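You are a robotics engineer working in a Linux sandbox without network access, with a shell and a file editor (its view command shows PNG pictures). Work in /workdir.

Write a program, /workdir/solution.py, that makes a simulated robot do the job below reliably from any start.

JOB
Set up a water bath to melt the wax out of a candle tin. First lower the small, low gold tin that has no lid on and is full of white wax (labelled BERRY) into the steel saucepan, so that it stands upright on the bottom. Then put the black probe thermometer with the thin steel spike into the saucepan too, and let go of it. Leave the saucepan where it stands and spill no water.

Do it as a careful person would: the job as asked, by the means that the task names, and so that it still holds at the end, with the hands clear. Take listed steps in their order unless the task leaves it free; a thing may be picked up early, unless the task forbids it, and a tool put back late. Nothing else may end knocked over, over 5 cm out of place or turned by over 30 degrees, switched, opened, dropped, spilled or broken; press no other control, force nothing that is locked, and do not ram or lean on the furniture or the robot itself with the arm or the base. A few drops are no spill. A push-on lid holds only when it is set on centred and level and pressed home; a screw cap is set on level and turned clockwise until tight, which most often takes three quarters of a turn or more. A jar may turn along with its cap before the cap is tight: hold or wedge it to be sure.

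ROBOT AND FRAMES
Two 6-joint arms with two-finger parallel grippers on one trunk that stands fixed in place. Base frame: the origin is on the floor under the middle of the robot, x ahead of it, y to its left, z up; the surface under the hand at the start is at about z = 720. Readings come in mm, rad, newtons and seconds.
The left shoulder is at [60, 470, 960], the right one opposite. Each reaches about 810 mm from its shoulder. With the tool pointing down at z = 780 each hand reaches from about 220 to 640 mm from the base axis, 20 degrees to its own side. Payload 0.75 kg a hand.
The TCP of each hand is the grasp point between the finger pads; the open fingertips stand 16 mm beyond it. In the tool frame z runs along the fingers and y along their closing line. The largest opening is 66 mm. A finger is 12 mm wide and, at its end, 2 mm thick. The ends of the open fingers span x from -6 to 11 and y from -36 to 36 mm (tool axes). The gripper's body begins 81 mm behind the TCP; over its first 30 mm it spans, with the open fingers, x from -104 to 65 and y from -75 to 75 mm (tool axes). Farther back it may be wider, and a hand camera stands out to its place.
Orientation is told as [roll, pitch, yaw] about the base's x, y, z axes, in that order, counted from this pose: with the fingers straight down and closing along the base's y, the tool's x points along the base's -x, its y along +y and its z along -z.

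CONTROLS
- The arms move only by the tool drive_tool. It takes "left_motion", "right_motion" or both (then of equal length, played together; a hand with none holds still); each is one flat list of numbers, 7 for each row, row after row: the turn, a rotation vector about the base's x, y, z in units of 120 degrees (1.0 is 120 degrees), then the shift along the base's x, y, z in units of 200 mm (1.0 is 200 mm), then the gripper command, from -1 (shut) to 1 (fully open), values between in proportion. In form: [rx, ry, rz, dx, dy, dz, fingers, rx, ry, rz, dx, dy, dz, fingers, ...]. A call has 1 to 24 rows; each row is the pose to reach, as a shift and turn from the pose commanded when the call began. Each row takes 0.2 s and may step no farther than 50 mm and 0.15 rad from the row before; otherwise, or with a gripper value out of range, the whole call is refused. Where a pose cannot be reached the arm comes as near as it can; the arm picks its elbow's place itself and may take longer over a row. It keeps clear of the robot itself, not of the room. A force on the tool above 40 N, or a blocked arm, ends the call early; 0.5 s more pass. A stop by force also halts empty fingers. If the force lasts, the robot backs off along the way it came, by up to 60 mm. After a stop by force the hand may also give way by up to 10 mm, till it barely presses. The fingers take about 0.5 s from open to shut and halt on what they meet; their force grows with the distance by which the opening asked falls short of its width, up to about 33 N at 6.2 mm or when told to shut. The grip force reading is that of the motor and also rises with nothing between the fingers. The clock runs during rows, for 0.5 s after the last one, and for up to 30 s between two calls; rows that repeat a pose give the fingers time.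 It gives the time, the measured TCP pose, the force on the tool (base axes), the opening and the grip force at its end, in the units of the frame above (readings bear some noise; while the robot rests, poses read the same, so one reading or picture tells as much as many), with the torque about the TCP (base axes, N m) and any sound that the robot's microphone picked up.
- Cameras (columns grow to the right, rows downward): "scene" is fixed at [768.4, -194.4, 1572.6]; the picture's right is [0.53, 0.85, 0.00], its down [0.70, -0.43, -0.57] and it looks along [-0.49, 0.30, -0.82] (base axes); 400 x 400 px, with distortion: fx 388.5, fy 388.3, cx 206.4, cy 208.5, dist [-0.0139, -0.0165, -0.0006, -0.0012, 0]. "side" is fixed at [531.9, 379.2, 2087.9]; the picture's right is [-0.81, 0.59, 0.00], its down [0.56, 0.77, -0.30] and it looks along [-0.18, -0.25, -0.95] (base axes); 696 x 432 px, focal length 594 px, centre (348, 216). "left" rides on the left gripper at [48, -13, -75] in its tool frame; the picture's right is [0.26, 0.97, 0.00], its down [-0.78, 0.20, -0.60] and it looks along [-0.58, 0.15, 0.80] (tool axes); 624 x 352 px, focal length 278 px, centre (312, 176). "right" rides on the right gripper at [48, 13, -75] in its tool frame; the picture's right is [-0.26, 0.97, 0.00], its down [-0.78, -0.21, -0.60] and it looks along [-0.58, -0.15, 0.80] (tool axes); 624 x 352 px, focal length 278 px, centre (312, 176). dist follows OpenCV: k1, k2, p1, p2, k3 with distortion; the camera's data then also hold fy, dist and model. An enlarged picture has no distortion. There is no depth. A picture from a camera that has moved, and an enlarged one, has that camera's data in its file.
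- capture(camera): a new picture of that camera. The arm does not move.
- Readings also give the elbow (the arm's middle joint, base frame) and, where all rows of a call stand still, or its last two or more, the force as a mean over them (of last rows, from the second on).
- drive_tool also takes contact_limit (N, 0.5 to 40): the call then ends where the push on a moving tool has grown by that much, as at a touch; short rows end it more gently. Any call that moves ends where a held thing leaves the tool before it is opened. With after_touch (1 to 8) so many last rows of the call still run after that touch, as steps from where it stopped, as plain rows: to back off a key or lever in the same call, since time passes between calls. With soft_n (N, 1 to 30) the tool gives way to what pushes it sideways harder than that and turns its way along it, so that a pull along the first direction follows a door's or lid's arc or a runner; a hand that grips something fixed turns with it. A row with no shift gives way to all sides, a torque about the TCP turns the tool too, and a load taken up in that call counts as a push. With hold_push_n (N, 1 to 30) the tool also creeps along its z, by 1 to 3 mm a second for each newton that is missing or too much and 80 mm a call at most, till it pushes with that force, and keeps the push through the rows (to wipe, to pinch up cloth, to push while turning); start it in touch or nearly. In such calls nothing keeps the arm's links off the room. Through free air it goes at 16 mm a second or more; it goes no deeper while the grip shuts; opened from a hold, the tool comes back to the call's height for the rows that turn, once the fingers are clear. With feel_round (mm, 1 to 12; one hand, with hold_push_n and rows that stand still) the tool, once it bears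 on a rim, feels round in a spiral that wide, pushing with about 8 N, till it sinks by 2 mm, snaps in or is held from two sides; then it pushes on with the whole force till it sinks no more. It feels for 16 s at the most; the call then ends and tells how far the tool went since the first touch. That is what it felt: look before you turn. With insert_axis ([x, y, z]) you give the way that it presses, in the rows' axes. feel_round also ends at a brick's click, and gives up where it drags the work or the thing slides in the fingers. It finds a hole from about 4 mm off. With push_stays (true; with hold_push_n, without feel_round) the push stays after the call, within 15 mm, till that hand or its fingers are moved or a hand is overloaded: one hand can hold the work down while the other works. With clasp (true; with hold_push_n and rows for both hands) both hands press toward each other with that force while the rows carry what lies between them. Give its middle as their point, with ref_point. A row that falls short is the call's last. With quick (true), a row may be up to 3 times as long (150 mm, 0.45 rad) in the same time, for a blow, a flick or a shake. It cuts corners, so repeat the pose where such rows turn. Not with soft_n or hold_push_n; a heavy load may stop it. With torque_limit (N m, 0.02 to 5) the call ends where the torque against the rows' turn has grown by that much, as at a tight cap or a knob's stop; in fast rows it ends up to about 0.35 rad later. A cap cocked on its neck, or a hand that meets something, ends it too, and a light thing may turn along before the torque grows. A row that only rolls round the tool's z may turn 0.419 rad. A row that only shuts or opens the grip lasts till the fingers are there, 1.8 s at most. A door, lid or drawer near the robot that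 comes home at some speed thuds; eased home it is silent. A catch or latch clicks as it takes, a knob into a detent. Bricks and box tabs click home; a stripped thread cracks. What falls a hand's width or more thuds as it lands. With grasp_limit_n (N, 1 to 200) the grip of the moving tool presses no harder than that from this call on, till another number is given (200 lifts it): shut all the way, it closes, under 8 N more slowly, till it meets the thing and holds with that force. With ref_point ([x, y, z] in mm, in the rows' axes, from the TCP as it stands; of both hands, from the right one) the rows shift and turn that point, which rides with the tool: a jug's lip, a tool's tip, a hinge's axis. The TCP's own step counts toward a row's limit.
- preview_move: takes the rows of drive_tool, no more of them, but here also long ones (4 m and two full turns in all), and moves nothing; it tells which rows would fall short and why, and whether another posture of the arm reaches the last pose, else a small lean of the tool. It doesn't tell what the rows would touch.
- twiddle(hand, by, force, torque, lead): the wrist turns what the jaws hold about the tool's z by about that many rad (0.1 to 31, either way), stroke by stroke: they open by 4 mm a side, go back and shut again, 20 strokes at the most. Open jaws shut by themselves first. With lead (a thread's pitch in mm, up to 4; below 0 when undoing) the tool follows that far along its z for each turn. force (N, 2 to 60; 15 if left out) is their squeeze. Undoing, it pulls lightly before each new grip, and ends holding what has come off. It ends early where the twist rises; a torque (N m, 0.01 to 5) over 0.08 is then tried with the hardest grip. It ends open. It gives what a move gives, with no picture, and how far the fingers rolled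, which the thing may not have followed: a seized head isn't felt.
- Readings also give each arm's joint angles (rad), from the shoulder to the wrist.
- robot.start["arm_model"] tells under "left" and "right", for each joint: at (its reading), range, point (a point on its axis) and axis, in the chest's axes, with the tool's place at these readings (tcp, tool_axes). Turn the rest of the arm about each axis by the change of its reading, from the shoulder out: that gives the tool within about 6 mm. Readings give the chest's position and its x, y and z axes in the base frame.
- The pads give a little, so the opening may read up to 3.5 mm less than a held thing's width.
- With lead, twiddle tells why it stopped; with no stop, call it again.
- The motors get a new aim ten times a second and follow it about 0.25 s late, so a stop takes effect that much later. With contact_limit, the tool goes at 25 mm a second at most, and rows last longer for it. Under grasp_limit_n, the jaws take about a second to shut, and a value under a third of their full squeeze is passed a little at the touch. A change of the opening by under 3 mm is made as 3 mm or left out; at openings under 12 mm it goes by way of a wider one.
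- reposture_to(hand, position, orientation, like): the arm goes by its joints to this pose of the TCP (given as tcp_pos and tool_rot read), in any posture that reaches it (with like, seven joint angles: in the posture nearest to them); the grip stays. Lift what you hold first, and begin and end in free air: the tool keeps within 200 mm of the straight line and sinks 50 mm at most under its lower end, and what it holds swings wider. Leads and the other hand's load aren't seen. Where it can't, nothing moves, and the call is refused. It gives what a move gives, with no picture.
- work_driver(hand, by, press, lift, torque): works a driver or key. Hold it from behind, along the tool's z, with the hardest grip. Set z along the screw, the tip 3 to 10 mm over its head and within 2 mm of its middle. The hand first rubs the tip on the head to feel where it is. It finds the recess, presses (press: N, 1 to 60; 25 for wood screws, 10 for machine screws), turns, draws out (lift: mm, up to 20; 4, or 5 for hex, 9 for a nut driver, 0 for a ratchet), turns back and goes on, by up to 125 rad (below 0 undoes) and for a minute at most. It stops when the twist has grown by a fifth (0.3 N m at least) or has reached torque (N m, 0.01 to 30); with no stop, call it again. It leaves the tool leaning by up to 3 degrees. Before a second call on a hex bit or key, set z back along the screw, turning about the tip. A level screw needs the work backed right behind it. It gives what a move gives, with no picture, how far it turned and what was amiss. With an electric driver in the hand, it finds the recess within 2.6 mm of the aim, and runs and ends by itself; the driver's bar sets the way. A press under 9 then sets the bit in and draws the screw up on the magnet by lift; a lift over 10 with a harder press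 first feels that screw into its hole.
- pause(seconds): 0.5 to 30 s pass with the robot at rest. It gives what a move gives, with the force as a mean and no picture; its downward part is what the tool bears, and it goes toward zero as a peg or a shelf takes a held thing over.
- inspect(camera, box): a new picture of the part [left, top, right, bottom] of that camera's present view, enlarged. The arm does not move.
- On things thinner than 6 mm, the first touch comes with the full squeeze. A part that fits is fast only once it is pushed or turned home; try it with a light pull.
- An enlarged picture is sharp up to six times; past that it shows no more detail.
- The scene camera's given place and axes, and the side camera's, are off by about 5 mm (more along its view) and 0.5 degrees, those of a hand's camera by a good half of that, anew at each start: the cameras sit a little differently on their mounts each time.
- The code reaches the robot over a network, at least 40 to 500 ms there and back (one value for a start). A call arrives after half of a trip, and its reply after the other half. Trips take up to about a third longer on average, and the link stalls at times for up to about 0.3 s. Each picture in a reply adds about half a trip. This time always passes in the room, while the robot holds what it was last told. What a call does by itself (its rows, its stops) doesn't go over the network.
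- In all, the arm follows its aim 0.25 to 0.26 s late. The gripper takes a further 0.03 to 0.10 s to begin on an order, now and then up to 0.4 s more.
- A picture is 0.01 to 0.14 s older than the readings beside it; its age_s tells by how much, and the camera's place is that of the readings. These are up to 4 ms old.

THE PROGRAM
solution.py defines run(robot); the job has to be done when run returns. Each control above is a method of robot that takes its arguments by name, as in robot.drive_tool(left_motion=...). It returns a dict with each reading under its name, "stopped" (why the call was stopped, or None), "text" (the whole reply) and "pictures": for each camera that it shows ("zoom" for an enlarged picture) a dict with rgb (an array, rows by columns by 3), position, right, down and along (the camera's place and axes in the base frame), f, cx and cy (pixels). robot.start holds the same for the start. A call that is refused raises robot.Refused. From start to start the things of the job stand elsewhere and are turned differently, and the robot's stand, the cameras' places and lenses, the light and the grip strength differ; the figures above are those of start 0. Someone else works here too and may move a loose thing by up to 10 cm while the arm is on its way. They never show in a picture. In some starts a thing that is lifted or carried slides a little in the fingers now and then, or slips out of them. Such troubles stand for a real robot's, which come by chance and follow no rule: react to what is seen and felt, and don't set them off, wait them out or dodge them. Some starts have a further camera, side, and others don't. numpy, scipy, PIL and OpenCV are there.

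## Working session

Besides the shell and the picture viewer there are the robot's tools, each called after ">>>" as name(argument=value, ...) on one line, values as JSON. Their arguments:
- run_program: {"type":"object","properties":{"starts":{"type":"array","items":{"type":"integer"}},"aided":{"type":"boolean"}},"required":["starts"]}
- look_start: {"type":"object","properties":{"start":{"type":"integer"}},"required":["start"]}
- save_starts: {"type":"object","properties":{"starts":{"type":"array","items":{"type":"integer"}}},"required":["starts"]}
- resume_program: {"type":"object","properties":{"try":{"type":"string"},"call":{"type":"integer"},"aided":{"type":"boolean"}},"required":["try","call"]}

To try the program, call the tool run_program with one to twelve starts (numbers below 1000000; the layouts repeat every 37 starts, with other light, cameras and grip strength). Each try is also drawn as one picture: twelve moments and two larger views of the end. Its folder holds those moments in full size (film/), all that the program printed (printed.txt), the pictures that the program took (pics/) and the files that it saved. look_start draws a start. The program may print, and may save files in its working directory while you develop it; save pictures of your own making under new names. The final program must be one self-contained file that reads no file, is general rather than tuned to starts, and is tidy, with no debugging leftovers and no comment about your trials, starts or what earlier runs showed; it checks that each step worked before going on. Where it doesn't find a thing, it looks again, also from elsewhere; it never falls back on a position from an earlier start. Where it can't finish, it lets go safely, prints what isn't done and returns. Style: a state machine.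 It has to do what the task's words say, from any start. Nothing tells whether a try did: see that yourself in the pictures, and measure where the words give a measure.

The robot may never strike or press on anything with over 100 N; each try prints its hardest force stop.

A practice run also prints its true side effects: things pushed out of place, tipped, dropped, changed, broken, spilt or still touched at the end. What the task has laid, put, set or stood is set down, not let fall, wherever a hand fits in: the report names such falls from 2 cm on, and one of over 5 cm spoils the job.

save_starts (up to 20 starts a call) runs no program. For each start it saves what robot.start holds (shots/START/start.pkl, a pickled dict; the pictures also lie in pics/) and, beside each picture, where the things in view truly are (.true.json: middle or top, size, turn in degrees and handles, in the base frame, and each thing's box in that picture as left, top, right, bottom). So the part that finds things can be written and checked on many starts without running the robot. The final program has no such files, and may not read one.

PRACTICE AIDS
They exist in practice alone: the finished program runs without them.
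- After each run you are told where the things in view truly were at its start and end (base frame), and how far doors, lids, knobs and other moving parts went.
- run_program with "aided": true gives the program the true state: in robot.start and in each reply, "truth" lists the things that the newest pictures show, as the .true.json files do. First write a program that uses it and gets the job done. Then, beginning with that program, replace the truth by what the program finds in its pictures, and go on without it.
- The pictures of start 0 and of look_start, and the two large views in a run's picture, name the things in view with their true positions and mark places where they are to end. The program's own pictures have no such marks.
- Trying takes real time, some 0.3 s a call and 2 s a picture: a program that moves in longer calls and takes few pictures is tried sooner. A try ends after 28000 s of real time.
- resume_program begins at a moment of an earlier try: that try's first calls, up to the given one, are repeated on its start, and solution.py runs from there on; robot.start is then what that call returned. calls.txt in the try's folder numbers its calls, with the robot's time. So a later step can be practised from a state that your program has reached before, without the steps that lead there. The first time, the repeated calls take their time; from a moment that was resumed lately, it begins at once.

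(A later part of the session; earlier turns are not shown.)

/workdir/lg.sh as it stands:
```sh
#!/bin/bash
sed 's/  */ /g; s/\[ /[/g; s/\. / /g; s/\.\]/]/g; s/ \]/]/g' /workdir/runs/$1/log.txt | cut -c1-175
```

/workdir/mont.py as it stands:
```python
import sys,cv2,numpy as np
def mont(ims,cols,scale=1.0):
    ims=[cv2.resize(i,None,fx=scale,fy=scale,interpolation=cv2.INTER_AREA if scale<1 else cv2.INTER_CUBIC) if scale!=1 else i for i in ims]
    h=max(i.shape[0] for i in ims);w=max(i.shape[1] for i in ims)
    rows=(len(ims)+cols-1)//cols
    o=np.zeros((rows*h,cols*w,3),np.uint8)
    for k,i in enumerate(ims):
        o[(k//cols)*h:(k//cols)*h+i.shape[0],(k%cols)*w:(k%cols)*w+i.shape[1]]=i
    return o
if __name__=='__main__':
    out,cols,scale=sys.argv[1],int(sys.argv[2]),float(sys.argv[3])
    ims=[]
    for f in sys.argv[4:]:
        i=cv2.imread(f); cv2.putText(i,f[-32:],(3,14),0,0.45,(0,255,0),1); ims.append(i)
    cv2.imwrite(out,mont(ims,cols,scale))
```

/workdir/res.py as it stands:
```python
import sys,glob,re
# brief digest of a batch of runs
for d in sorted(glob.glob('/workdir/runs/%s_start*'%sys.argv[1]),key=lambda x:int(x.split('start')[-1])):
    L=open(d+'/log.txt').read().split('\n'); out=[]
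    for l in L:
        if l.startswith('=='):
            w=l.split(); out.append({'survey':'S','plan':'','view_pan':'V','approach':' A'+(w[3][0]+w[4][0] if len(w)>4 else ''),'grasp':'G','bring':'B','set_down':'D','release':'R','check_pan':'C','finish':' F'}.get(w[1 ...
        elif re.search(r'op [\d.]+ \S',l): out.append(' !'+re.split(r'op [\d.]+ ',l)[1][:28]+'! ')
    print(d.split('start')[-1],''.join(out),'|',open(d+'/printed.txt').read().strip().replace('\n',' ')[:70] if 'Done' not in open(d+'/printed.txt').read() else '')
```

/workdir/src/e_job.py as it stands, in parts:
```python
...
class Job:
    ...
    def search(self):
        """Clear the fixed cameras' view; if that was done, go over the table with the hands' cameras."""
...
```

>>> run_program(starts=[7,8,9,10,11,12,13,14,15,16])

```text
start 7: the program ran to its end; ended at 256 s after 176 calls; force stops 0; side effects: none; picture: runs/008_start7/film.png
truly, at the start (base frame, mm): candle tin middle [344.0, -40.0, 738.0], turned -165.0 degrees; saucepan top [449.0, 208.0, 726.0], turned 167.0 degrees; probe thermometer middle [509.0, -76.0, 728.0], turned -1.0 degrees; saucepan middle [379.0, 224.0, 763.0], turned 167.0 degrees; tin lid middle [400.0, -300.0, 726.0], turned -90.0 degrees
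truly, at the end (base frame, mm): candle tin middle [463.0, 237.0, 744.0], turned -92.0 degrees; saucepan top [449.0, 208.0, 726.0], turned 167.0 degrees; probe thermometer middle [433.0, 207.0, 773.0], turned -62.0 degrees; saucepan middle [379.0, 224.0, 763.0], turned 167.0 degrees; thermometer power button middle [405.0, 262.0, 818.0], slid to -0.0 (shut 0.0, open 1.0); thermometer hold button middle [420.0, 234.0, 800.0], slid to -0.0 (shut 0.0, open 1.0); tin lid middle [400.0, -300.0, 726.0], turned -90.0 degrees; fresh tissue middle [579.0, -600.0, 721.0], its own corners [[530.0, -545.0, 721.0], [520.0, -644.0, 720.0], [623.0, -655.0, 720.0], [632.0, -556.0, 720.0]], 100% lying open; spoon middle [590.0, -485.0, 729.0], turned 6.0 degrees
truly, parts that move: thermometer power button slides from 0 (shut) to 1 (open) mm: -0 at the start, -0 to -0 on the way, -0 at the end; thermometer hold button slides from 0 (shut) to 1 (open) mm: -0 at the start, -0 to -0 on the way, -0 at the end; scale power button slides from 0 (shut) to 1 (open) mm: -0 at the start, -0 to -0 on the way, -0 at the end; scale tare button slides from 0 (shut) to 1 (open) mm: -0 at the start, -0 to -0 on the way, -0 at the end; scale light button slides from 0 (shut) to 1 (open) mm: -0 at the start, -0 to -0 on the way, -0 at the end; notebook cover turns from 0 (shut) to 178 (open) degrees: -0 at the start, -0 to -0 on the way, -0 at the end; gas knob turns from 0 (shut) to -120 (open) degrees: -0 at the start, -0 to -0 on the way, -0 at the end
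Done: the tin stands in the saucepan and the thermometer leans in it.
t256 surveys 2 approaches 5 grasps 4 put_back

start 8: the program ran to its end; ended at 288 s after 214 calls; force stops 0; side effects: thermometer was dropped, not set down; probe thermometer was let fall 7 cm into its place; picture: runs/008_start8/film.png
truly, at the start (base frame, mm): candle tin middle [318.0, -148.0, 738.0], turned 86.0 degrees; saucepan top [334.0, 189.0, 726.0], turned -16.0 degrees; probe thermometer middle [512.0, -171.0, 728.0], turned 86.0 degrees; saucepan middle [403.0, 169.0, 763.0], turned -16.0 degrees; tin lid middle [400.0, -350.0, 726.0], turned -90.0 degrees; crumpled tissue middle [605.0, -26.0, 729.0], its own corners [[578.0, 10.0, 726.0], [584.0, -53.0, 720.0], [632.0, -56.0, 720.0], [626.0, -1.0, 721.0]], 61% lying open; scale power button middle [707.0, -183.0, 744.0], slid to -0.0 (shut 0.0, open 1.0); scale tare button middle [709.0, -200.0, 744.0], slid to -0.0 (shut 0.0, open 1.0); scale light button middle [712.0, -217.0, 744.0], slid to -0.0 (shut 0.0, open 1.0)
truly, at the end (base frame, mm): candle tin middle [337.0, 212.0, 744.0], turned 117.0 degrees; saucepan top [334.0, 189.0, 726.0], turned -16.0 degrees; probe thermometer middle [327.0, 190.0, 773.0], turned -20.0 degrees; saucepan middle [403.0, 169.0, 763.0], turned -16.0 degrees; tin lid middle [400.0, -350.0, 726.0], turned -90.0 degrees; spoon middle [590.0, -535.0, 729.0], turned 6.0 degrees
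truly, parts that move: scale power button slides from 0 (shut) to 1 (open) mm: -0 at the start, -0 to -0 on the way, -0 at the end; scale tare button slides from 0 (shut) to 1 (open) mm: -0 at the start, -0 to -0 on the way, -0 at the end; scale light button slides from 0 (shut) to 1 (open) mm: -0 at the start, -0 to -0 on the way, -0 at the end; thermometer hold button slides from 0 (shut) to 1 (open) mm: -0 at the start, -0 to -0 on the way, -0 at the end; thermometer power button slides from 0 (shut) to 1 (open) mm: -0 at the start, -0 to -0 on the way, -0 at the end; notebook cover turns from 0 (shut) to 178 (open) degrees: -0 at the start, -0 to -0 on the way, -0 at the end; gas knob turns from 0 (shut) to -120 (open) degrees: -0 at the start, -0 to -0 on the way, -0 at the end; lighter button slides from 0 (shut) to 4 (open) mm: -0 at the start, -0 to -0 on the way, -0 at the end
Not done: not seen to be in the saucepan: thermometer
t278 surveys 6 approaches 4 grasps 4 lost recover search search search search search search

start 9: the program ran to its end; ended at 215 s after 189 calls; force stops 2, the hardest at 48 N; side effects: none; picture: runs/008_start9/film.png
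truly, at the start (base frame, mm): candle tin middle [539.0, -113.0, 738.0], turned 93.0 degrees; saucepan top [451.0, 203.0, 726.0], turned -167.0 degrees; probe thermometer middle [366.0, -144.0, 728.0], turned -163.0 degrees; saucepan middle [381.0, 187.0, 763.0], turned -167.0 degrees; fresh tissue middle [579.0, -600.0, 721.0], its own corners [[530.0, -545.0, 721.0], [520.0, -644.0, 720.0], [623.0, -655.0, 720.0], [632.0, -556.0, 720.0]], 100% lying open; tongs middle [665.0, -875.0, 735.0], turned 4.0 degrees
truly, at the end (base frame, mm): candle tin middle [425.0, 202.0, 744.0], turned 77.0 degrees; saucepan top [451.0, 203.0, 726.0], turned -167.0 degrees; probe thermometer middle [467.0, 215.0, 774.0], turned -76.0 degrees; saucepan middle [381.0, 187.0, 763.0], turned -167.0 degrees; thermometer power button middle [448.0, 274.0, 819.0], slid to -0.0 (shut 0.0, open 1.0); thermometer hold button middle [456.0, 243.0, 800.0], slid to -0.0 (shut 0.0, open 1.0); tin lid middle [400.0, -300.0, 726.0], turned -90.0 degrees; fresh tissue middle [579.0, -600.0, 721.0], its own corners [[530.0, -545.0, 721.0], [520.0, -644.0, 720.0], [623.0, -655.0, 720.0], [632.0, -556.0, 720.0]], 100% lying open; spoon middle [590.0, -485.0, 729.0], turned 6.0 degrees
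truly, parts that move: thermometer power button slides from 0 (shut) to 1 (open) mm: -0 at the start, -0 to -0 on the way, -0 at the end; thermometer hold button slides from 0 (shut) to 1 (open) mm: -0 at the start, -0 to -0 on the way, -0 at the end; scale power button slides from 0 (shut) to 1 (open) mm: -0 at the start, -0 to -0 on the way, -0 at the end; scale tare button slides from 0 (shut) to 1 (open) mm: -0 at the start, -0 to -0 on the way, -0 at the end; scale light button slides from 0 (shut) to 1 (open) mm: -0 at the start, -0 to -0 on the way, -0 at the end; notebook cover turns from 0 (shut) to 178 (open) degrees: -0 at the start, -0 to -0 on the way, -0 at the end; lighter button slides from 0 (shut) to 4 (open) mm: -0 at the start, -0 to -0 on the way, -0 at the end; gas knob turns from 0 (shut) to -120 (open) degrees: -0 at the start, -0 to -0 on the way, -0 at the end
Done: the tin stands in the saucepan and the thermometer leans in it.
t214 surveys 1 approaches 6 grasps 4

start 10: the program ran to its end; ended at 163 s after 150 calls; force stops 0; side effects: none; picture: runs/008_start10/film.png
truly, at the start (base frame, mm): candle tin middle [424.0, -122.0, 738.0], turned 42.0 degrees; saucepan top [442.0, 162.0, 726.0], turned 150.0 degrees; probe thermometer middle [265.0, -175.0, 728.0], turned 144.0 degrees; saucepan middle [380.0, 198.0, 763.0], turned 150.0 degrees; thermometer hold button middle [297.0, -197.0, 738.0], slid to -0.0 (shut 0.0, open 1.0); tin lid middle [400.0, -350.0, 726.0], turned -90.0 degrees; crumpled tissue middle [605.0, -26.0, 729.0], its own corners [[578.0, 10.0, 726.0], [584.0, -53.0, 720.0], [632.0, -56.0, 720.0], [626.0, -1.0, 721.0]], 61% lying open
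truly, at the end (base frame, mm): candle tin middle [420.0, 176.0, 744.0], turned 72.0 degrees; saucepan top [442.0, 162.0, 726.0], turned 150.0 degrees; probe thermometer middle [450.0, 148.0, 773.0], turned 57.0 degrees; saucepan middle [380.0, 198.0, 763.0], turned 150.0 degrees; tin lid middle [400.0, -350.0, 726.0], turned -90.0 degrees; thermometer hold button middle [434.0, 124.0, 800.0], slid to -0.0 (shut 0.0, open 1.0); thermometer power button middle [416.0, 96.0, 818.0], slid to -0.0 (shut 0.0, open 1.0)
truly, parts that move: thermometer hold button slides from 0 (shut) to 1 (open) mm: -0 at the start, -0 to -0 on the way, -0 at the end; thermometer power button slides from 0 (shut) to 1 (open) mm: -0 at the start, -0 to -0 on the way, -0 at the end; scale power button slides from 0 (shut) to 1 (open) mm: -0 at the start, -0 to -0 on the way, -0 at the end; scale tare button slides from 0 (shut) to 1 (open) mm: -0 at the start, -0 to -0 on the way, -0 at the end; scale light button slides from 0 (shut) to 1 (open) mm: -0 at the start, -0 to -0 on the way, -0 at the end; notebook cover turns from 0 (shut) to 178 (open) degrees: -0 at the start, -0 to -0 on the way, -0 at the end; lighter button slides from 0 (shut) to 4 (open) mm: -0 at the start, -0 to -0 on the way, -0 at the end; gas knob turns from 0 (shut) to -120 (open) degrees: -0 at the start, -0 to -0 on the way, -0 at the end
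Done: the tin stands in the saucepan and the thermometer leans in it.
t163 surveys 1 approaches 4 grasps 4

start 11: the program ran to its end; ended at 342 s after 287 calls; force stops 0; side effects: thermometer was dropped, not set down; probe thermometer was let fall 9 cm into its place; picture: runs/008_start11/film.png
truly, at the start (base frame, mm): candle tin middle [430.0, -115.0, 738.0], turned -91.0 degrees; saucepan top [362.0, 213.0, 726.0], turned -112.0 degrees; probe thermometer middle [423.0, -270.0, 728.0], turned -97.0 degrees; saucepan middle [335.0, 146.0, 763.0], turned -112.0 degrees; tin lid middle [350.0, -300.0, 726.0], turned -90.0 degrees; crumpled tissue middle [555.0, 24.0, 729.0], its own corners [[528.0, 60.0, 726.0], [534.0, -3.0, 720.0], [582.0, -6.0, 720.0], [576.0, 49.0, 721.0]], 61% lying open; lighter middle [644.0, 68.0, 726.0], turned -60.0 degrees; black pen middle [702.0, 210.0, 725.0], turned 111.0 degrees; scale power button middle [657.0, -133.0, 744.0], slid to -0.0 (shut 0.0, open 1.0); scale tare button middle [659.0, -150.0, 744.0], slid to -0.0 (shut 0.0, open 1.0); lighter button middle [667.0, 40.0, 726.0], slid to -0.0 (shut 0.0, open 4.0); scale light button middle [662.0, -167.0, 744.0], slid to -0.0 (shut 0.0, open 1.0)
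truly, at the end (base frame, mm): candle tin middle [373.0, 239.0, 744.0], turned 33.0 degrees; saucepan top [362.0, 213.0, 726.0], turned -112.0 degrees; probe thermometer middle [215.0, 110.0, 730.0], turned 58.0 degrees; saucepan middle [335.0, 146.0, 763.0], turned -112.0 degrees; tin lid middle [350.0, -300.0, 726.0], turned -90.0 degrees; fresh tissue middle [529.0, -600.0, 721.0], its own corners [[480.0, -545.0, 721.0], [470.0, -644.0, 720.0], [573.0, -655.0, 720.0], [582.0, -556.0, 720.0]], 100% lying open; spoon middle [540.0, -485.0, 729.0], turned 6.0 degrees; notebook cover middle [588.0, -340.0, 726.0], turned to -0.0 degrees (shut 0.0, open 178.0); notebook middle [588.0, -340.0, 723.0], turned -76.0 degrees
truly, parts that move: scale power button slides from 0 (shut) to 1 (open) mm: -0 at the start, -0 to -0 on the way, -0 at the end; scale tare button slides from 0 (shut) to 1 (open) mm: -0 at the start, -0 to -0 on the way, -0 at the end; lighter button slides from 0 (shut) to 4 (open) mm: -0 at the start, -0 to -0 on the way, -0 at the end; scale light button slides from 0 (shut) to 1 (open) mm: -0 at the start, -0 to -0 on the way, -0 at the end; thermometer power button slides from 0 (shut) to 1 (open) mm: -0 at the start, -0 to -0 on the way, -0 at the end; thermometer hold button slides from 0 (shut) to 1 (open) mm: -0 at the start, -0 to -0 on the way, -0 at the end; notebook cover turns from 0 (shut) to 178 (open) degrees: -0 at the start, -0 to -0 on the way, -0 at the end; gas knob turns from 0 (shut) to -120 (open) degrees: -0 at the start, -0 to -0 on the way, -0 at the end
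Not done: not seen to be in the saucepan: thermometer
t334 surveys 4 approaches 6 grasps 5 lost recover search search recover search search recover search search

start 12: the program ran to its end; ended at 240 s after 222 calls; force stops 0; side effects: none; picture: runs/008_start12/film.png
truly, at the start (base frame, mm): candle tin middle [381.0, -17.0, 738.0], turned 29.0 degrees; saucepan top [502.0, 281.0, 726.0], turned -178.0 degrees; probe thermometer middle [567.0, -79.0, 728.0], turned -53.0 degrees; saucepan middle [430.0, 278.0, 763.0], turned -178.0 degrees; tin lid middle [400.0, -250.0, 726.0], turned -90.0 degrees; crumpled tissue middle [605.0, 74.0, 729.0], its own corners [[578.0, 110.0, 726.0], [584.0, 47.0, 720.0], [632.0, 44.0, 720.0], [626.0, 99.0, 721.0]], 61% lying open; scale power button middle [707.0, -83.0, 744.0], slid to -0.0 (shut 0.0, open 1.0); scale tare button middle [710.0, -100.0, 744.0], slid to -0.0 (shut 0.0, open 1.0); scale light button middle [712.0, -117.0, 744.0], slid to -0.0 (shut 0.0, open 1.0)
truly, at the end (base frame, mm): candle tin middle [474.0, 279.0, 744.0], turned 23.0 degrees; saucepan top [502.0, 281.0, 726.0], turned -178.0 degrees; probe thermometer middle [515.0, 272.0, 773.0], turned 85.0 degrees; saucepan middle [430.0, 278.0, 763.0], turned -178.0 degrees; thermometer hold button middle [511.0, 243.0, 800.0], slid to -0.0 (shut 0.0, open 1.0); tin lid middle [400.0, -250.0, 726.0], turned -90.0 degrees; thermometer power button middle [508.0, 211.0, 818.0], slid to -0.0 (shut 0.0, open 1.0); fresh tissue middle [579.0, -550.0, 721.0], its own corners [[530.0, -495.0, 721.0], [520.0, -594.0, 720.0], [623.0, -605.0, 720.0], [632.0, -506.0, 720.0]], 100% lying open; spoon middle [590.0, -435.0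, 729.0], turned 6.0 degrees
truly, parts that move: scale power button slides from 0 (shut) to 1 (open) mm: -0 at the start, -0 to -0 on the way, -0 at the end; scale tare button slides from 0 (shut) to 1 (open) mm: -0 at the start, -0 to -0 on the way, -0 at the end; scale light button slides from 0 (shut) to 1 (open) mm: -0 at the start, -0 to -0 on the way, -0 at the end; thermometer power button slides from 0 (shut) to 1 (open) mm: -0 at the start, -0 to -0 on the way, -0 at the end; thermometer hold button slides from 0 (shut) to 1 (open) mm: -0 at the start, -0 to -0 on the way, -0 at the end; notebook cover turns from 0 (shut) to 178 (open) degrees: -0 at the start, -0 to -0 on the way, -0 at the end; gas knob turns from 0 (shut) to -120 (open) degrees: -0 at the start, -0 to -0 on the way, -0 at the end
Done: the tin stands in the saucepan and the thermometer leans in it.
t240 surveys 3 approaches 7 grasps 6 lost lost

start 13: the program ran to its end; ended at 235 s after 209 calls; force stops 0; side effects: none; picture: runs/008_start13/film.png
truly, at the start (base frame, mm): candle tin middle [558.0, -114.0, 738.0], turned -77.0 degrees; saucepan top [388.0, 39.0, 726.0], turned 89.0 degrees; probe thermometer middle [279.0, -177.0, 728.0], turned 148.0 degrees; saucepan middle [389.0, 111.0, 763.0], turned 89.0 degrees; tin lid middle [400.0, -350.0, 726.0], turned -90.0 degrees; crumpled tissue middle [605.0, -26.0, 729.0], its own corners [[578.0, 10.0, 726.0], [584.0, -53.0, 720.0], [632.0, -56.0, 720.0], [626.0, -1.0, 721.0]], 61% lying open
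truly, at the end (base frame, mm): candle tin middle [377.0, 19.0, 744.0], turned -19.0 degrees; saucepan top [388.0, 39.0, 726.0], turned 89.0 degrees; probe thermometer middle [393.0, 55.0, 773.0], turned -42.0 degrees; saucepan middle [389.0, 111.0, 763.0], turned 89.0 degrees; tin lid middle [400.0, -350.0, 726.0], turned -90.0 degrees; spoon middle [590.0, -535.0, 729.0], turned 6.0 degrees
truly, parts that move: thermometer hold button slides from 0 (shut) to 1 (open) mm: -0 at the start, -0 to -0 on the way, -0 at the end; thermometer power button slides from 0 (shut) to 1 (open) mm: -0 at the start, -0 to -0 on the way, -0 at the end; scale power button slides from 0 (shut) to 1 (open) mm: -0 at the start, -0 to -0 on the way, -0 at the end; scale tare button slides from 0 (shut) to 1 (open) mm: -0 at the start, -0 to -0 on the way, -0 at the end; scale light button slides from 0 (shut) to 1 (open) mm: -0 at the start, -0 to -0 on the way, -0 at the end; lighter button slides from 0 (shut) to 4 (open) mm: -0 at the start, -0 to -0 on the way, -0 at the end; notebook cover turns from 0 (shut) to 178 (open) degrees: -0 at the start, -0 to -0 on the way, -0 at the end
Done: the tin stands in the saucepan and the thermometer leans in it.
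t234 surveys 5 approaches 6 grasps 5 put_back put_back lost

start 14: the program ran to its end; ended at 166 s after 158 calls; force stops 0; side effects: none; picture: runs/008_start14/film.png
truly, at the start (base frame, mm): candle tin middle [404.0, -119.0, 738.0], turned -152.0 degrees; saucepan top [448.0, 64.0, 726.0], turned 169.0 degrees; probe thermometer middle [524.0, -175.0, 728.0], turned 75.0 degrees; saucepan middle [377.0, 77.0, 763.0], turned 169.0 degrees; tin lid middle [400.0, -350.0, 726.0], turned -90.0 degrees; notebook cover middle [638.0, -390.0, 726.0], turned to -0.0 degrees (shut 0.0, open 178.0); notebook middle [638.0, -390.0, 723.0], turned -76.0 degrees; paper tissue middle [665.0, -337.0, 720.0], its own corners [[593.0, -324.0, 720.0], [647.0, -408.0, 720.0], [736.0, -351.0, 720.0], [683.0, -267.0, 720.0]], 100% lying open; scale light button middle [712.0, -217.0, 744.0], slid to -0.0 (shut 0.0, open 1.0); scale tare button middle [709.0, -200.0, 744.0], slid to -0.0 (shut 0.0, open 1.0); scale power button middle [707.0, -183.0, 744.0], slid to -0.0 (shut 0.0, open 1.0); crumpled tissue middle [605.0, -26.0, 729.0], its own corners [[578.0, 10.0, 726.0], [584.0, -53.0, 720.0], [632.0, -56.0, 720.0], [626.0, -1.0, 721.0]], 61% lying open; rag middle [751.0, -274.0, 730.0], its own corners [[705.0, -242.0, 724.0], [725.0, -303.0, 722.0], [789.0, -309.0, 725.0], [788.0, -243.0, 726.0]], 54% lying open; spoon middle [590.0, -535.0, 729.0], turned 6.0 degrees
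truly, at the end (base frame, mm): candle tin middle [425.0, 81.0, 744.0], turned -180.0 degrees; saucepan top [448.0, 67.0, 726.0], turned 171.0 degrees; probe thermometer middle [462.0, 54.0, 774.0], turned 74.0 degrees; saucepan middle [377.0, 78.0, 763.0], turned 171.0 degrees; tin lid middle [400.0, -350.0, 726.0], turned -90.0 degrees
truly, parts that move: notebook cover turns from 0 (shut) to 178 (open) degrees: -0 at the start, -0 to -0 on the way, -0 at the end; scale light button slides from 0 (shut) to 1 (open) mm: -0 at the start, -0 to -0 on the way, -0 at the end; scale tare button slides from 0 (shut) to 1 (open) mm: -0 at the start, -0 to -0 on the way, -0 at the end; scale power button slides from 0 (shut) to 1 (open) mm: -0 at the start, -0 to -0 on the way, -0 at the end; thermometer power button slides from 0 (shut) to 1 (open) mm: -0 at the start, -0 to -0 on the way, -0 at the end; thermometer hold button slides from 0 (shut) to 1 (open) mm: -0 at the start, -0 to -0 on the way, -0 at the end; lighter button slides from 0 (shut) to 4 (open) mm: -0 at the start, -0 to -0 on the way, -0 at the end
Done: the tin stands in the saucepan and the thermometer leans in it.
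t166 surveys 1 approaches 4 grasps 4

start 15: the program ran to its end; ended at 195 s after 171 calls; force stops 0; side effects: none; picture: runs/008_start15/film.png
truly, at the start (base frame, mm): candle tin middle [239.0, -55.0, 738.0], turned -180.0 degrees; saucepan top [301.0, 218.0, 726.0], turned 8.0 degrees; probe thermometer middle [317.0, -19.0, 728.0], turned 105.0 degrees; saucepan middle [372.0, 228.0, 763.0], turned 8.0 degrees; thermometer power button middle [337.0, -92.0, 738.0], slid to -0.0 (shut 0.0, open 1.0); crumpled tissue middle [555.0, 24.0, 729.0], its own corners [[528.0, 60.0, 726.0], [534.0, -3.0, 720.0], [582.0, -6.0, 720.0], [576.0, 49.0, 721.0]], 61% lying open; tin lid middle [350.0, -300.0, 726.0], turned -90.0 degrees; scale power button middle [657.0, -133.0, 744.0], slid to -0.0 (shut 0.0, open 1.0); scale tare button middle [660.0, -150.0, 744.0], slid to -0.0 (shut 0.0, open 1.0); scale light button middle [662.0, -167.0, 744.0], slid to -0.0 (shut 0.0, open 1.0); lighter middle [644.0, 68.0, 726.0], turned -60.0 degrees; lighter button middle [667.0, 40.0, 726.0], slid to -0.0 (shut 0.0, open 4.0)
truly, at the end (base frame, mm): candle tin middle [271.0, 222.0, 744.0], turned 164.0 degrees; saucepan top [301.0, 218.0, 726.0], turned 8.0 degrees; probe thermometer middle [313.0, 204.0, 773.0], turned 67.0 degrees; saucepan middle [372.0, 228.0, 763.0], turned 8.0 degrees; tin lid middle [350.0, -300.0, 726.0], turned -90.0 degrees; thermometer hold button middle [300.0, 178.0, 801.0], slid to -0.0 (shut 0.0, open 1.0); thermometer power button middle [288.0, 148.0, 819.0], slid to -0.0 (shut 0.0, open 1.0); fresh tissue middle [529.0, -600.0, 721.0], its own corners [[481.0, -545.0, 721.0], [470.0, -644.0, 720.0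], [573.0, -655.0, 720.0], [582.0, -555.0, 720.0]], 100% lying open; spoon middle [540.0, -485.0, 729.0], turned 6.0 degrees; notebook cover middle [588.0, -340.0, 726.0], turned to -0.0 degrees (shut 0.0, open 178.0); notebook middle [588.0, -340.0, 723.0], turned -75.0 degrees
truly, parts that move: thermometer power button slides from 0 (shut) to 1 (open) mm: -0 at the start, -0 to -0 on the way, -0 at the end; scale power button slides from 0 (shut) to 1 (open) mm: -0 at the start, -0 to -0 on the way, -0 at the end; scale tare button slides from 0 (shut) to 1 (open) mm: -0 at the start, -0 to -0 on the way, -0 at the end; scale light button slides from 0 (shut) to 1 (open) mm: -0 at the start, -0 to -0 on the way, -0 at the end; lighter button slides from 0 (shut) to 4 (open) mm: -0 at the start, -0 to -0 on the way, -0 at the end; thermometer hold button slides from 0 (shut) to 1 (open) mm: -0 at the start, -0 to -0 on the way, -0 at the end; notebook cover turns from 0 (shut) to 178 (open) degrees: -0 at the start, -0 to -0 on the way, -0 at the end
Done: the tin stands in the saucepan and the thermometer leans in it.
t195 surveys 1 approaches 5 grasps 4

start 16: the program ran to its end; ended at 202 s after 166 calls; force stops 0; side effects: none; picture: runs/008_start16/film.png
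truly, at the start (base frame, mm): candle tin middle [360.0, -64.0, 738.0], turned -84.0 degrees; saucepan top [388.0, 163.0, 726.0], turned 105.0 degrees; probe thermometer middle [230.0, -146.0, 728.0], turned 134.0 degrees; saucepan middle [369.0, 233.0, 763.0], turned 105.0 degrees; tin lid middle [350.0, -300.0, 726.0], turned -90.0 degrees; crumpled tissue middle [555.0, 24.0, 729.0], its own corners [[528.0, 60.0, 726.0], [534.0, -3.0, 720.0], [582.0, -6.0, 720.0], [576.0, 49.0, 721.0]], 61% lying open; scale power button middle [657.0, -133.0, 744.0], slid to -0.0 (shut 0.0, open 1.0); scale tare button middle [660.0, -150.0, 744.0], slid to -0.0 (shut 0.0, open 1.0); scale light button middle [662.0, -167.0, 744.0], slid to -0.0 (shut 0.0, open 1.0); lighter middle [644.0, 68.0, 726.0], turned -60.0 degrees; paper tissue middle [615.0, -287.0, 720.0], its own corners [[543.0, -273.0, 720.0], [597.0, -358.0, 720.0], [687.0, -301.0, 720.0], [633.0, -216.0, 720.0]], 100% lying open; notebook cover middle [588.0, -340.0, 726.0], turned to -0.0 degrees (shut 0.0, open 178.0); notebook middle [588.0, -340.0, 723.0], turned -75.0 degrees
truly, at the end (base frame, mm): candle tin middle [366.0, 178.0, 744.0], turned -97.0 degrees; saucepan top [388.0, 163.0, 726.0], turned 105.0 degrees; probe thermometer middle [395.0, 147.0, 773.0], turned 51.0 degrees; saucepan middle [369.0, 233.0, 763.0], turned 105.0 degrees; tin lid middle [350.0, -300.0, 726.0], turned -90.0 degrees; fresh tissue middle [529.0, -600.0, 721.0], its own corners [[481.0, -545.0, 721.0], [470.0, -644.0, 720.0], [573.0, -655.0, 720.0], [582.0, -555.0, 720.0]], 100% lying open; spoon middle [540.0, -485.0, 729.0], turned 6.0 degrees; thermometer hold button middle [376.0, 125.0, 800.0], slid to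 -0.0 (shut 0.0, open 1.0); thermometer power button middle [356.0, 99.0, 819.0], slid to -0.0 (shut 0.0, open 1.0); notebook cover middle [588.0, -340.0, 726.0], turned to -0.0 degrees (shut 0.0, open 178.0); notebook middle [588.0, -340.0, 723.0], turned -75.0 degrees
truly, parts that move: scale power button slides from 0 (shut) to 1 (open) mm: -0 at the start, -0 to -0 on the way, -0 at the end; scale tare button slides from 0 (shut) to 1 (open) mm: -0 at the start, -0 to -0 on the way, -0 at the end; scale light button slides from 0 (shut) to 1 (open) mm: -0 at the start, -0 to -0 on the way, -0 at the end; notebook cover turns from 0 (shut) to 178 (open) degrees: -0 at the start, -0 to -0 on the way, -0 at the end; thermometer hold button slides from 0 (shut) to 1 (open) mm: -0 at the start, -0 to -0 on the way, -0 at the end; thermometer power button slides from 0 (shut) to 1 (open) mm: -0 at the start, -0 to -0 on the way, -0 at the end; lighter button slides from 0 (shut) to 4 (open) mm: -0 at the start, -0 to -0 on the way, -0 at the end
Done: the tin stands in the saucepan and the thermometer leans in it.
t202 surveys 1 approaches 4 grasps 4
```

```bash
cd /workdir && python3 res.py 008; cat > ev.sh <<'EOF'
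#!/bin/bash
# ev.sh run pattern before after
/workdir/lg.sh $1 | grep -B$3 -A$4 -E "$2" | grep -v "^== plan" | sed -E 's/^(== [a-z_]+ t[0-9]+ .)[a-z]+ (.)[a-z ]+cost/\1\2 c/' | cut -c1-${5:-165}
EOF
chmod +x ev.sh; for s in 8 11 12 13; do echo "######## $s"; ./ev.sh 008_start$s "== lost" 8 0; done
```

```text
7 SV AlcGB <put_back>SV Alc AlcGBDRC ArtGBDR AltGBDRC F | 
8 S ArcGBDRV AlcGBDRC ArtGBDR AltGBD !stopped in row 7 (left hand)!  <lost> <recover> <search>S <search>S <search>S <search>S <search>S <search> F | Not done: not seen to be in the saucepan: thermometer t278 surveys 6 a
9 S ArcGBDRV Alc !stopped in row 3 (left hand)!  Alc !stopped in row 3 (left hand)!  AlcGBDRC ArtGBDR AltGBDRC F | 
10 S ArcGBDRV AlcGBDRC ArtGBDR AltGBDRC F | 
11 S ArcGBDRV Alc ArcGBDR AlcGBDRC ArtGBDR AltGB !stopped in row 8 (left hand)!  <lost> <recover> <search>S <search> <recover> <search>S <search> <recover> <search>S <search> F | Not done: not seen to be in the saucepan: thermometer t334 surveys 4 a
12 SV Alc ArcGBDR AlcGB !stopped in row 1 (left hand)!  <lost>S AlcGB !stopped in row 7 (left hand)!  <lost>S AlcGBDRC ArtGBDR AltGBDRC F | 
13 SV ArcGB <put_back>SV ArcGB <put_back>SV ArcG !stopped in row 2 (right hand!  <lost>S ArcS ArcGBDRC ArtGBDRC F | 
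14 S ArcGBDRV AlcGBDRC ArtGBDR AltGBDRC F | 
15 SV Alc ArcGBDR AlcGBDRC ArtGBDR AltGBDRC F | 
16 S ArcGBDRV AlcGBDRC ArtGBDR AltGBDRC F | 
######## 8
 l t177 cmd [0 0 116.2] [0 0 0] got [3.5 -6 115.2] [-0.1 -0.3 0.2] at [324.9 -26.7 884] F [-1 0 -8] op 19.4 
 l t180 cmd [-26.1 198.4 27.8] [-2.1 31.5 -1.4] got [-25 192.6 44] [-3.8 31.9 1.2] at [299.9 165.9 928] F [10 -11 -3] op 19.4 
 l t181 cmd [-1.1 5.8 -16.2] [1.2 0 -1.6] got [-0.7 6.5 -7.7] [0.4 -0.3 -1.4] at [299.2 172.4 920.3] F [7 -6 2] op 19.4 
 l t182 cmd [-0.4 -0.7 -8.5] [0.7 0.4 -0.3] got [0 -0.1 -1.6] [-0 -0.1 -0.3] at [299.2 172.3 918.7] F [1 0 5] op 19.4 
 fit o038 therm ok sup 0.93 seen 0.89 [283.4 171.4 896.4] d [0.1 -0.2 -0.5] n [27 1.3] yaw -0
 fit o038 sauce ok sup 0.88 seen 0.36 [332 186 722.2] d [-2.1 -1.3 1.8] n [0.5 -0.3] yaw -18
== set_down t182 lt c 1.8 src [319.3 -21.5 719.8] hold [3.4 0.3 27.1] [-1.3 -4 -0.2] place [281.4 169.6 789.9] 0 skew [1 2.2 0]
 l t185 cmd [-1.6 -2.4 -96.8] [1.3 1.2 -0.3] got [-1.7 -1.3 -69.8] [1.5 0.8 -0.4] at [297.5 171 848.9] F [-1 0 0] op 0.0 stopped in row 7 (left hand): the held thing
== lost t185 lt c 1.8 src [319.3 -21.5 719.8] hold [3.4 0.3 27.1] [-1.3 -4 -0.2] place [281.4 169.6 789.9] 0 skew [1 2.2 0]
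######## 11
== grasp t203 lt c 1.9 src [400.2 -56.7 718.8] hold [-0.9 0.9 21.6] [-4.9 -21 -0.9] place [313.5 223.2 785.7] -30 skew [-2.4 3.9 -0]
 l t205 cmd [0 0 0] [0 0 0] got [0.3 0.2 -0.9] [-0.1 0.1 -0] at [396.9 -56.4 740.2] F [-10 18 6] op 20.0 
 l t206 cmd [0 0 35] [0 0 0] got [-2.3 3.5 10.1] [1.4 0.8 -0.1] at [394.6 -52.9 750.3] F [10 -18 -10] op 21.2 
 l t208 cmd [2.3 -3.5 24.9] [-1.4 -0.8 0] got [2.3 -3 22.1] [-0.9 -0.7 0.1] at [396.9 -55.9 772.4] F [6 -9 -10] op 19.3 
 fit o048 therm ok sup 0.46 seen 1.00 [404.3 -59.6 745.4] d [4.5 -2.3 -5.7] n [-0.2 -0.4] yaw -14
== bring t208 lt c 1.9 src [400.2 -56.7 718.8] hold [-8 2 27] [-5 -21 0.8] place [313.5 223.2 785.7] -30 skew [-2.4 3.9 -0]
 l t209 cmd [0 0 112.6] [0 0 0] got [1.6 -3.2 110.4] [0.2 0 -0.2] at [398.5 -59.1 882.8] F [-2 2 -10] op 19.3 
 l t212 cmd [-78.6 281 32.4] [12.6 26.8 -15.6] got [-58.2 219.9 49.5] [7.2 22.1 -11.7] at [340.3 160.8 932.3] F [-4 6 -2] op 0.0 stopped in row 8 (left hand): the he
== lost t212 lt c 1.9 src [400.2 -56.7 718.8] hold [-8 2 27] [-5 -21 0.8] place [313.5 223.2 785.7] -30 skew [-2.4 3.9 -0]
######## 12
 fit o023 candl ok sup 0.95 seen 0.83 [278.5 -18.2 721.4] d [0.1 0.5 -0.2] n [0 0] yaw 0
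== grasp t71 lc c 0.8 src [278.5 -18.2 721.4] hold [4 0 25.5] [0 5 0] place [487.4 299.7 729.6] -60 skew [3.6 1.9 0]
 l t73 cmd [0 0 0] [0 0 0] got [-0.1 0.1 -0.3] [0.2 -0 0.5] at [281.7 -18.9 747.1] F [-8 18 6] op 56.8 
 l t74 cmd [0 0 35] [0 0 0] got [-3.2 6.2 10] [1.9 0.9 0.1] at [278.5 -12.7 757.1] F [11 -20 -10] op 56.8 
 l t75 cmd [3.2 -6.2 25] [-1.9 -0.9 0] got [2 -3.7 22.3] [-1.2 -0.6 -0.3] at [280.5 -16.4 779.4] F [0 0 -8] op 58.0 
 fit o024 candl NO sup 0.20 seen 0.81 [278.1 -18.6 746.9] d [0.9 -2.5 -6.9] n [-2.1 6.2] yaw -0
== bring t75 lc c 0.8 src [278.5 -18.2 721.4] hold [3.2 -0 25.7] [0.2 5 0.2] place [487.4 299.7 729.6] -60 skew [3.6 1.9 0]
 l t77 cmd [0 0 75.6] [0 0 0] got [0.5 -1.6 7.7] [-0.4 -0.2 -0] at [281 -18 787.1] F [4 -8 0] op 0.0 stopped in row 1 (left hand): the held thing left the tool; the 
== lost t77 lc c 0.8 src [278.5 -18.2 721.4] hold [3.2 -0 25.7] [0.2 5 0.2] place [475.4 278.9 729.6] 0 skew [3.6 1.9 0]
--
== grasp t98 lc c 0.8 src [279.8 -10.7 721.2] hold [4 0 25.5] [0 5 0] place [487.4 299.7 729.6] -60 skew [3.7 2.1 0]
 l t100 cmd [0 0 0] [0 0 0] got [0.2 -0.5 -0.5] [-0.3 -0.3 0] at [284 -12.3 745.3] F [8 -13 9] op 56.8 
 l t101 cmd [0 0 35] [0 0 0] got [-5.4 9.1 8.5] [2.5 1.6 -0] at [278.6 -3.2 753.8] F [1 -3 -10] op 56.8 
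 l t102 cmd [5.4 -9.1 26.5] [-2.5 -1.6 0.2] got [6.4 -10.8 26.3] [-2.4 -1.7 0.3] at [285 -14 780.1] F [7 -15 -8] op 56.8 
 fit o033 candl ok sup 0.97 seen 0.71 [281.8 -14 755.5] d [0.9 -0 -0.5] n [-1 0.4] yaw 0
== bring t102 lc c 0.8 src [279.8 -10.7 721.2] hold [3.6 -0.2 24.5] [0.6 5.4 -0] place [487.4 299.7 729.6] -60 skew [3.7 2.1 0]
 l t104 cmd [0 0 74.9] [0 0 0] got [1.4 -4.1 73.2] [-0 -0.1 -0.3] at [286.4 -18.1 853.3] F [1 -1 -9] op 56.8 
 l t106 cmd [192.6 296.8 2.9] [-0.4 -1.8 0] got [105.5 158.5 15.3] [-0.7 0.9 0.2] at [391.9 140.4 868.6] F [0 1 0] op 0.0 stopped in row 7 (left hand): the held thin
== lost t106 lc c 0.8 src [279.8 -10.7 721.2] hold [3.6 -0.2 24.5] [0.6 5.4 -0] place [475.4 278.9 729.6] 0 skew [3.7 2.1 0]
######## 13
 fit o039 candl ok sup 0.92 seen 1.00 [558.5 -114.1 720.7] d [-0.5 0.2 -1.5] n [0.5 0.3] yaw 30
 r t112 cmd [8 5.9 -35.6] [-0.2 0.4 -0] got [6.7 5.1 -36.4] [-0.6 0.8 0] at [556.9 -115.1 749.1] F [-19 -12 5] op 66.0 
 r t112 cmd [-0 -0 -2.1] [0 0 0] got [0.4 -0.2 -1.3] [-0 0 -0] at [557.3 -115.3 747.8] F [-18 -13 6] op 66.0 
 fit o040 candl ok sup 0.97 seen 0.87 [558.8 -113.5 721] d [-0.2 0.3 0.2] n [0 0] yaw 30
== grasp t112 rc c 7.6 src [558.8 -113.5 721] hold [-0.2 0 26.2] [0 -15 0] place [411.2 37.7 728.6] 30 skew [-1.3 0.1 0]
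 r t114 cmd [0 0 0] [0 0 0] got [0.9 0.8 -0.1] [0.3 -0.1 0.1] at [558.2 -114.5 747.7] F [-13 -8 4] op 57.1 
 r t116 cmd [0 0 35] [0 0 0] got [-5.5 -4.9 8.1] [-1.3 2 -0.1] at [552.7 -119.4 755.8] F [12 8 -9] op 57.1 
 r t118 cmd [5.5 4.9 26.9] [1.3 -2 0] got [8.2 5.6 29.4] [1.5 -2.1 0.1] at [560.9 -113.8 785.2] F [0 2 1] op 14.2 stopped in row 2 (right hand): the held thing left 
== lost t118 rc c 7.6 src [558.8 -113.5 721] hold [-1 -0 26.7] [0.1 -14.8 0.1] place [411.2 37.7 728.6] 30 skew [-1.3 0.1 0]
```

```bash
cd /workdir && cat > slides.py <<'EOF'
import sys,glob,re,numpy as np
for r in sys.argv[1:]:
  for d in sorted(glob.glob('/workdir/runs/%s_start*'%r),key=lambda x:int(x.split('start')[-1])):
    st=None; out=[]; op=None
    for l in open(d+'/log.txt'):
        if l.startswith('=='):
            st=l.split()[1]
            if st=='grasp': out.append('\n   %s%s t%s:'%(l.split()[3][0],l.split()[4][0],l.split()[2][1:])); op=None
            if st in('lost','put_back'): out.append(' '+st.upper()+l.split()[2])
        elif st in('grasp','bring','set_down'):
            m=re.search(r'fit (o\d+) (candl|therm) (\w+) sup ([\d.]+).* d \[(.*?)\]',l)
            if m:
                dd=np.array(m.group(5).split(),float)
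                out.append(' %s:%s'%(st[0],'.' if np.linalg.norm(dd)<2.2 and m.group(3)=='ok' else '%s %s %s %s'%(m.group(1),m.group(3),m.group(4),dd)))
            m=re.search(r' t(\d+) .* op ([\d.]+)',l)
            if m:
                o=float(m.group(2))
                if op is None or abs(o-op)>0.45: out.append(' op%.1f@%s'%(o,m.group(1)))
                op=o
    txt=''.join(out); rows=[x for x in txt.split('\n') if x and (x.count('op')>1 or ' o' in x.replace(' op','') or ':o' in x or 'LOST' in x or 'PUT' in x)]
    print(d.split('/')[-1],txt.count('\n'),'carries'); 
    for x in rows: print(x)
EOF
python3 slides.py 006 007 008; python3 mont.py v/a.png 2 1.0 runs/008_start12/o023.jpg runs/008_start12/o024.jpg runs/008_start11/o047.jpg runs/008_start11/o048.jpg
```

```text
006_start0 3 carries
   lt t105: op20.0@106 g:. b:o037 ok 0.84 [ 4.4  0.7 -2.4] s:.
007_start1 4 carries
   lt t180: op20.1@182 g:. b:. s:o053 NO 0.63 [-0.5  0.4 -0.1]
007_start2 4 carries
   rc t17: op57.1@19 g:o012 ok 1.00 [ 2.   0.9 -0.7] b:. s:.
   lt t168: op20.1@169 g:. b:. s:o045 NO 0.61 [ 0.8 -0.8  0.1]
007_start3 4 carries
007_start4 6 carries
   rt t124: op20.2@126 g:o033 ok 0.87 [ 0.7 -1.7  1.6] b:. s:.
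   lt t176: op20.2@179 g:o043 ok 0.96 [-2.1  0.7  1.5] op0.0@186 LOSTt186
   lt t265: op19.9@267 g:o062 ok 0.98 [-2.5  1.   2.3] b:. s:o064 NO 0.65 [ 0.1  0.9 -0.1]
007_start5 5 carries
   lt t146: op20.2@147 op10.6@150 LOSTt150
007_start6 4 carries
008_start7 4 carries
   lc t28: op57.1@31 g:. b:. PUT_BACKt40
   lc t106: op57.5@108 g:o025 ok 0.96 [2.2 0.1 1.4] b:. s:.
008_start8 4 carries
   lc t72: op56.9@74 g:. b:o022 ok 0.99 [-0.2  0.2 -5.2] s:o023 ok 0.96 [-0.1 -0.4 -6.3]
   lt t170: op20.2@172 op20.9@174 op19.4@175 g:o037 ok 0.96 [ 0.5  0.2 -8.5] b:. op0.0@185 LOSTt185
008_start9 4 carries
   lc t89: op57.1@90 g:. b:o030 ok 0.91 [-0.7  0.1 -2.1] s:o031 ok 0.96 [ 0.4  0.1 -4.5]
   lt t183: op20.3@184 g:. b:o046 ok 0.87 [-0.1  0.4 -2.2] s:.
008_start10 4 carries
008_start11 5 carries
   rc t17: op56.7@19 g:. b:o013 ok 1.00 [-0.4 -0.1 -6.7] s:.
   rt t161: op20.0@163 g:o040 ok 1.00 [0.3 1.8 1.3] b:. s:.
   lt t203: op20.0@205 op21.2@206 op19.3@208 g:o048 ok 0.46 [ 4.5 -2.3 -5.7] op0.0@212 LOSTt212
008_start12 6 carries
   lc t71: op56.8@73 op58.0@75 g:o024 NO 0.20 [ 0.9 -2.5 -6.9] op0.0@77 LOSTt77
   lc t98: op56.8@100 g:. op0.0@106 LOSTt106
008_start13 5 carries
   rc t24: op57.1@26 g:o013 ok 1.00 [ 2.2  0.9 -0.3] b:. PUT_BACKt33
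   rc t67: op57.1@69 g:. b:. PUT_BACKt76
   rc t112: op57.1@114 op14.2@118 LOSTt118
   rc t149: op56.9@151 g:. b:o055 ok 0.94 [-0.3 -0.1 -3.1] s:.
008_start14 4 carries
   rt t96: op20.2@98 g:o029 ok 0.91 [ 0.1 -1.5  1.7] b:. s:.
008_start15 4 carries
   rt t122: op20.0@124 g:o031 ok 0.86 [ 1.2 -2.1  1.2] b:. s:.
008_start16 4 carries
   rt t114: op20.2@117 g:. b:o030 NO 0.10 [ 1.4 -0.1 -1.8] s:o031 ok 0.54 [-4.2  1.   2.1]
```

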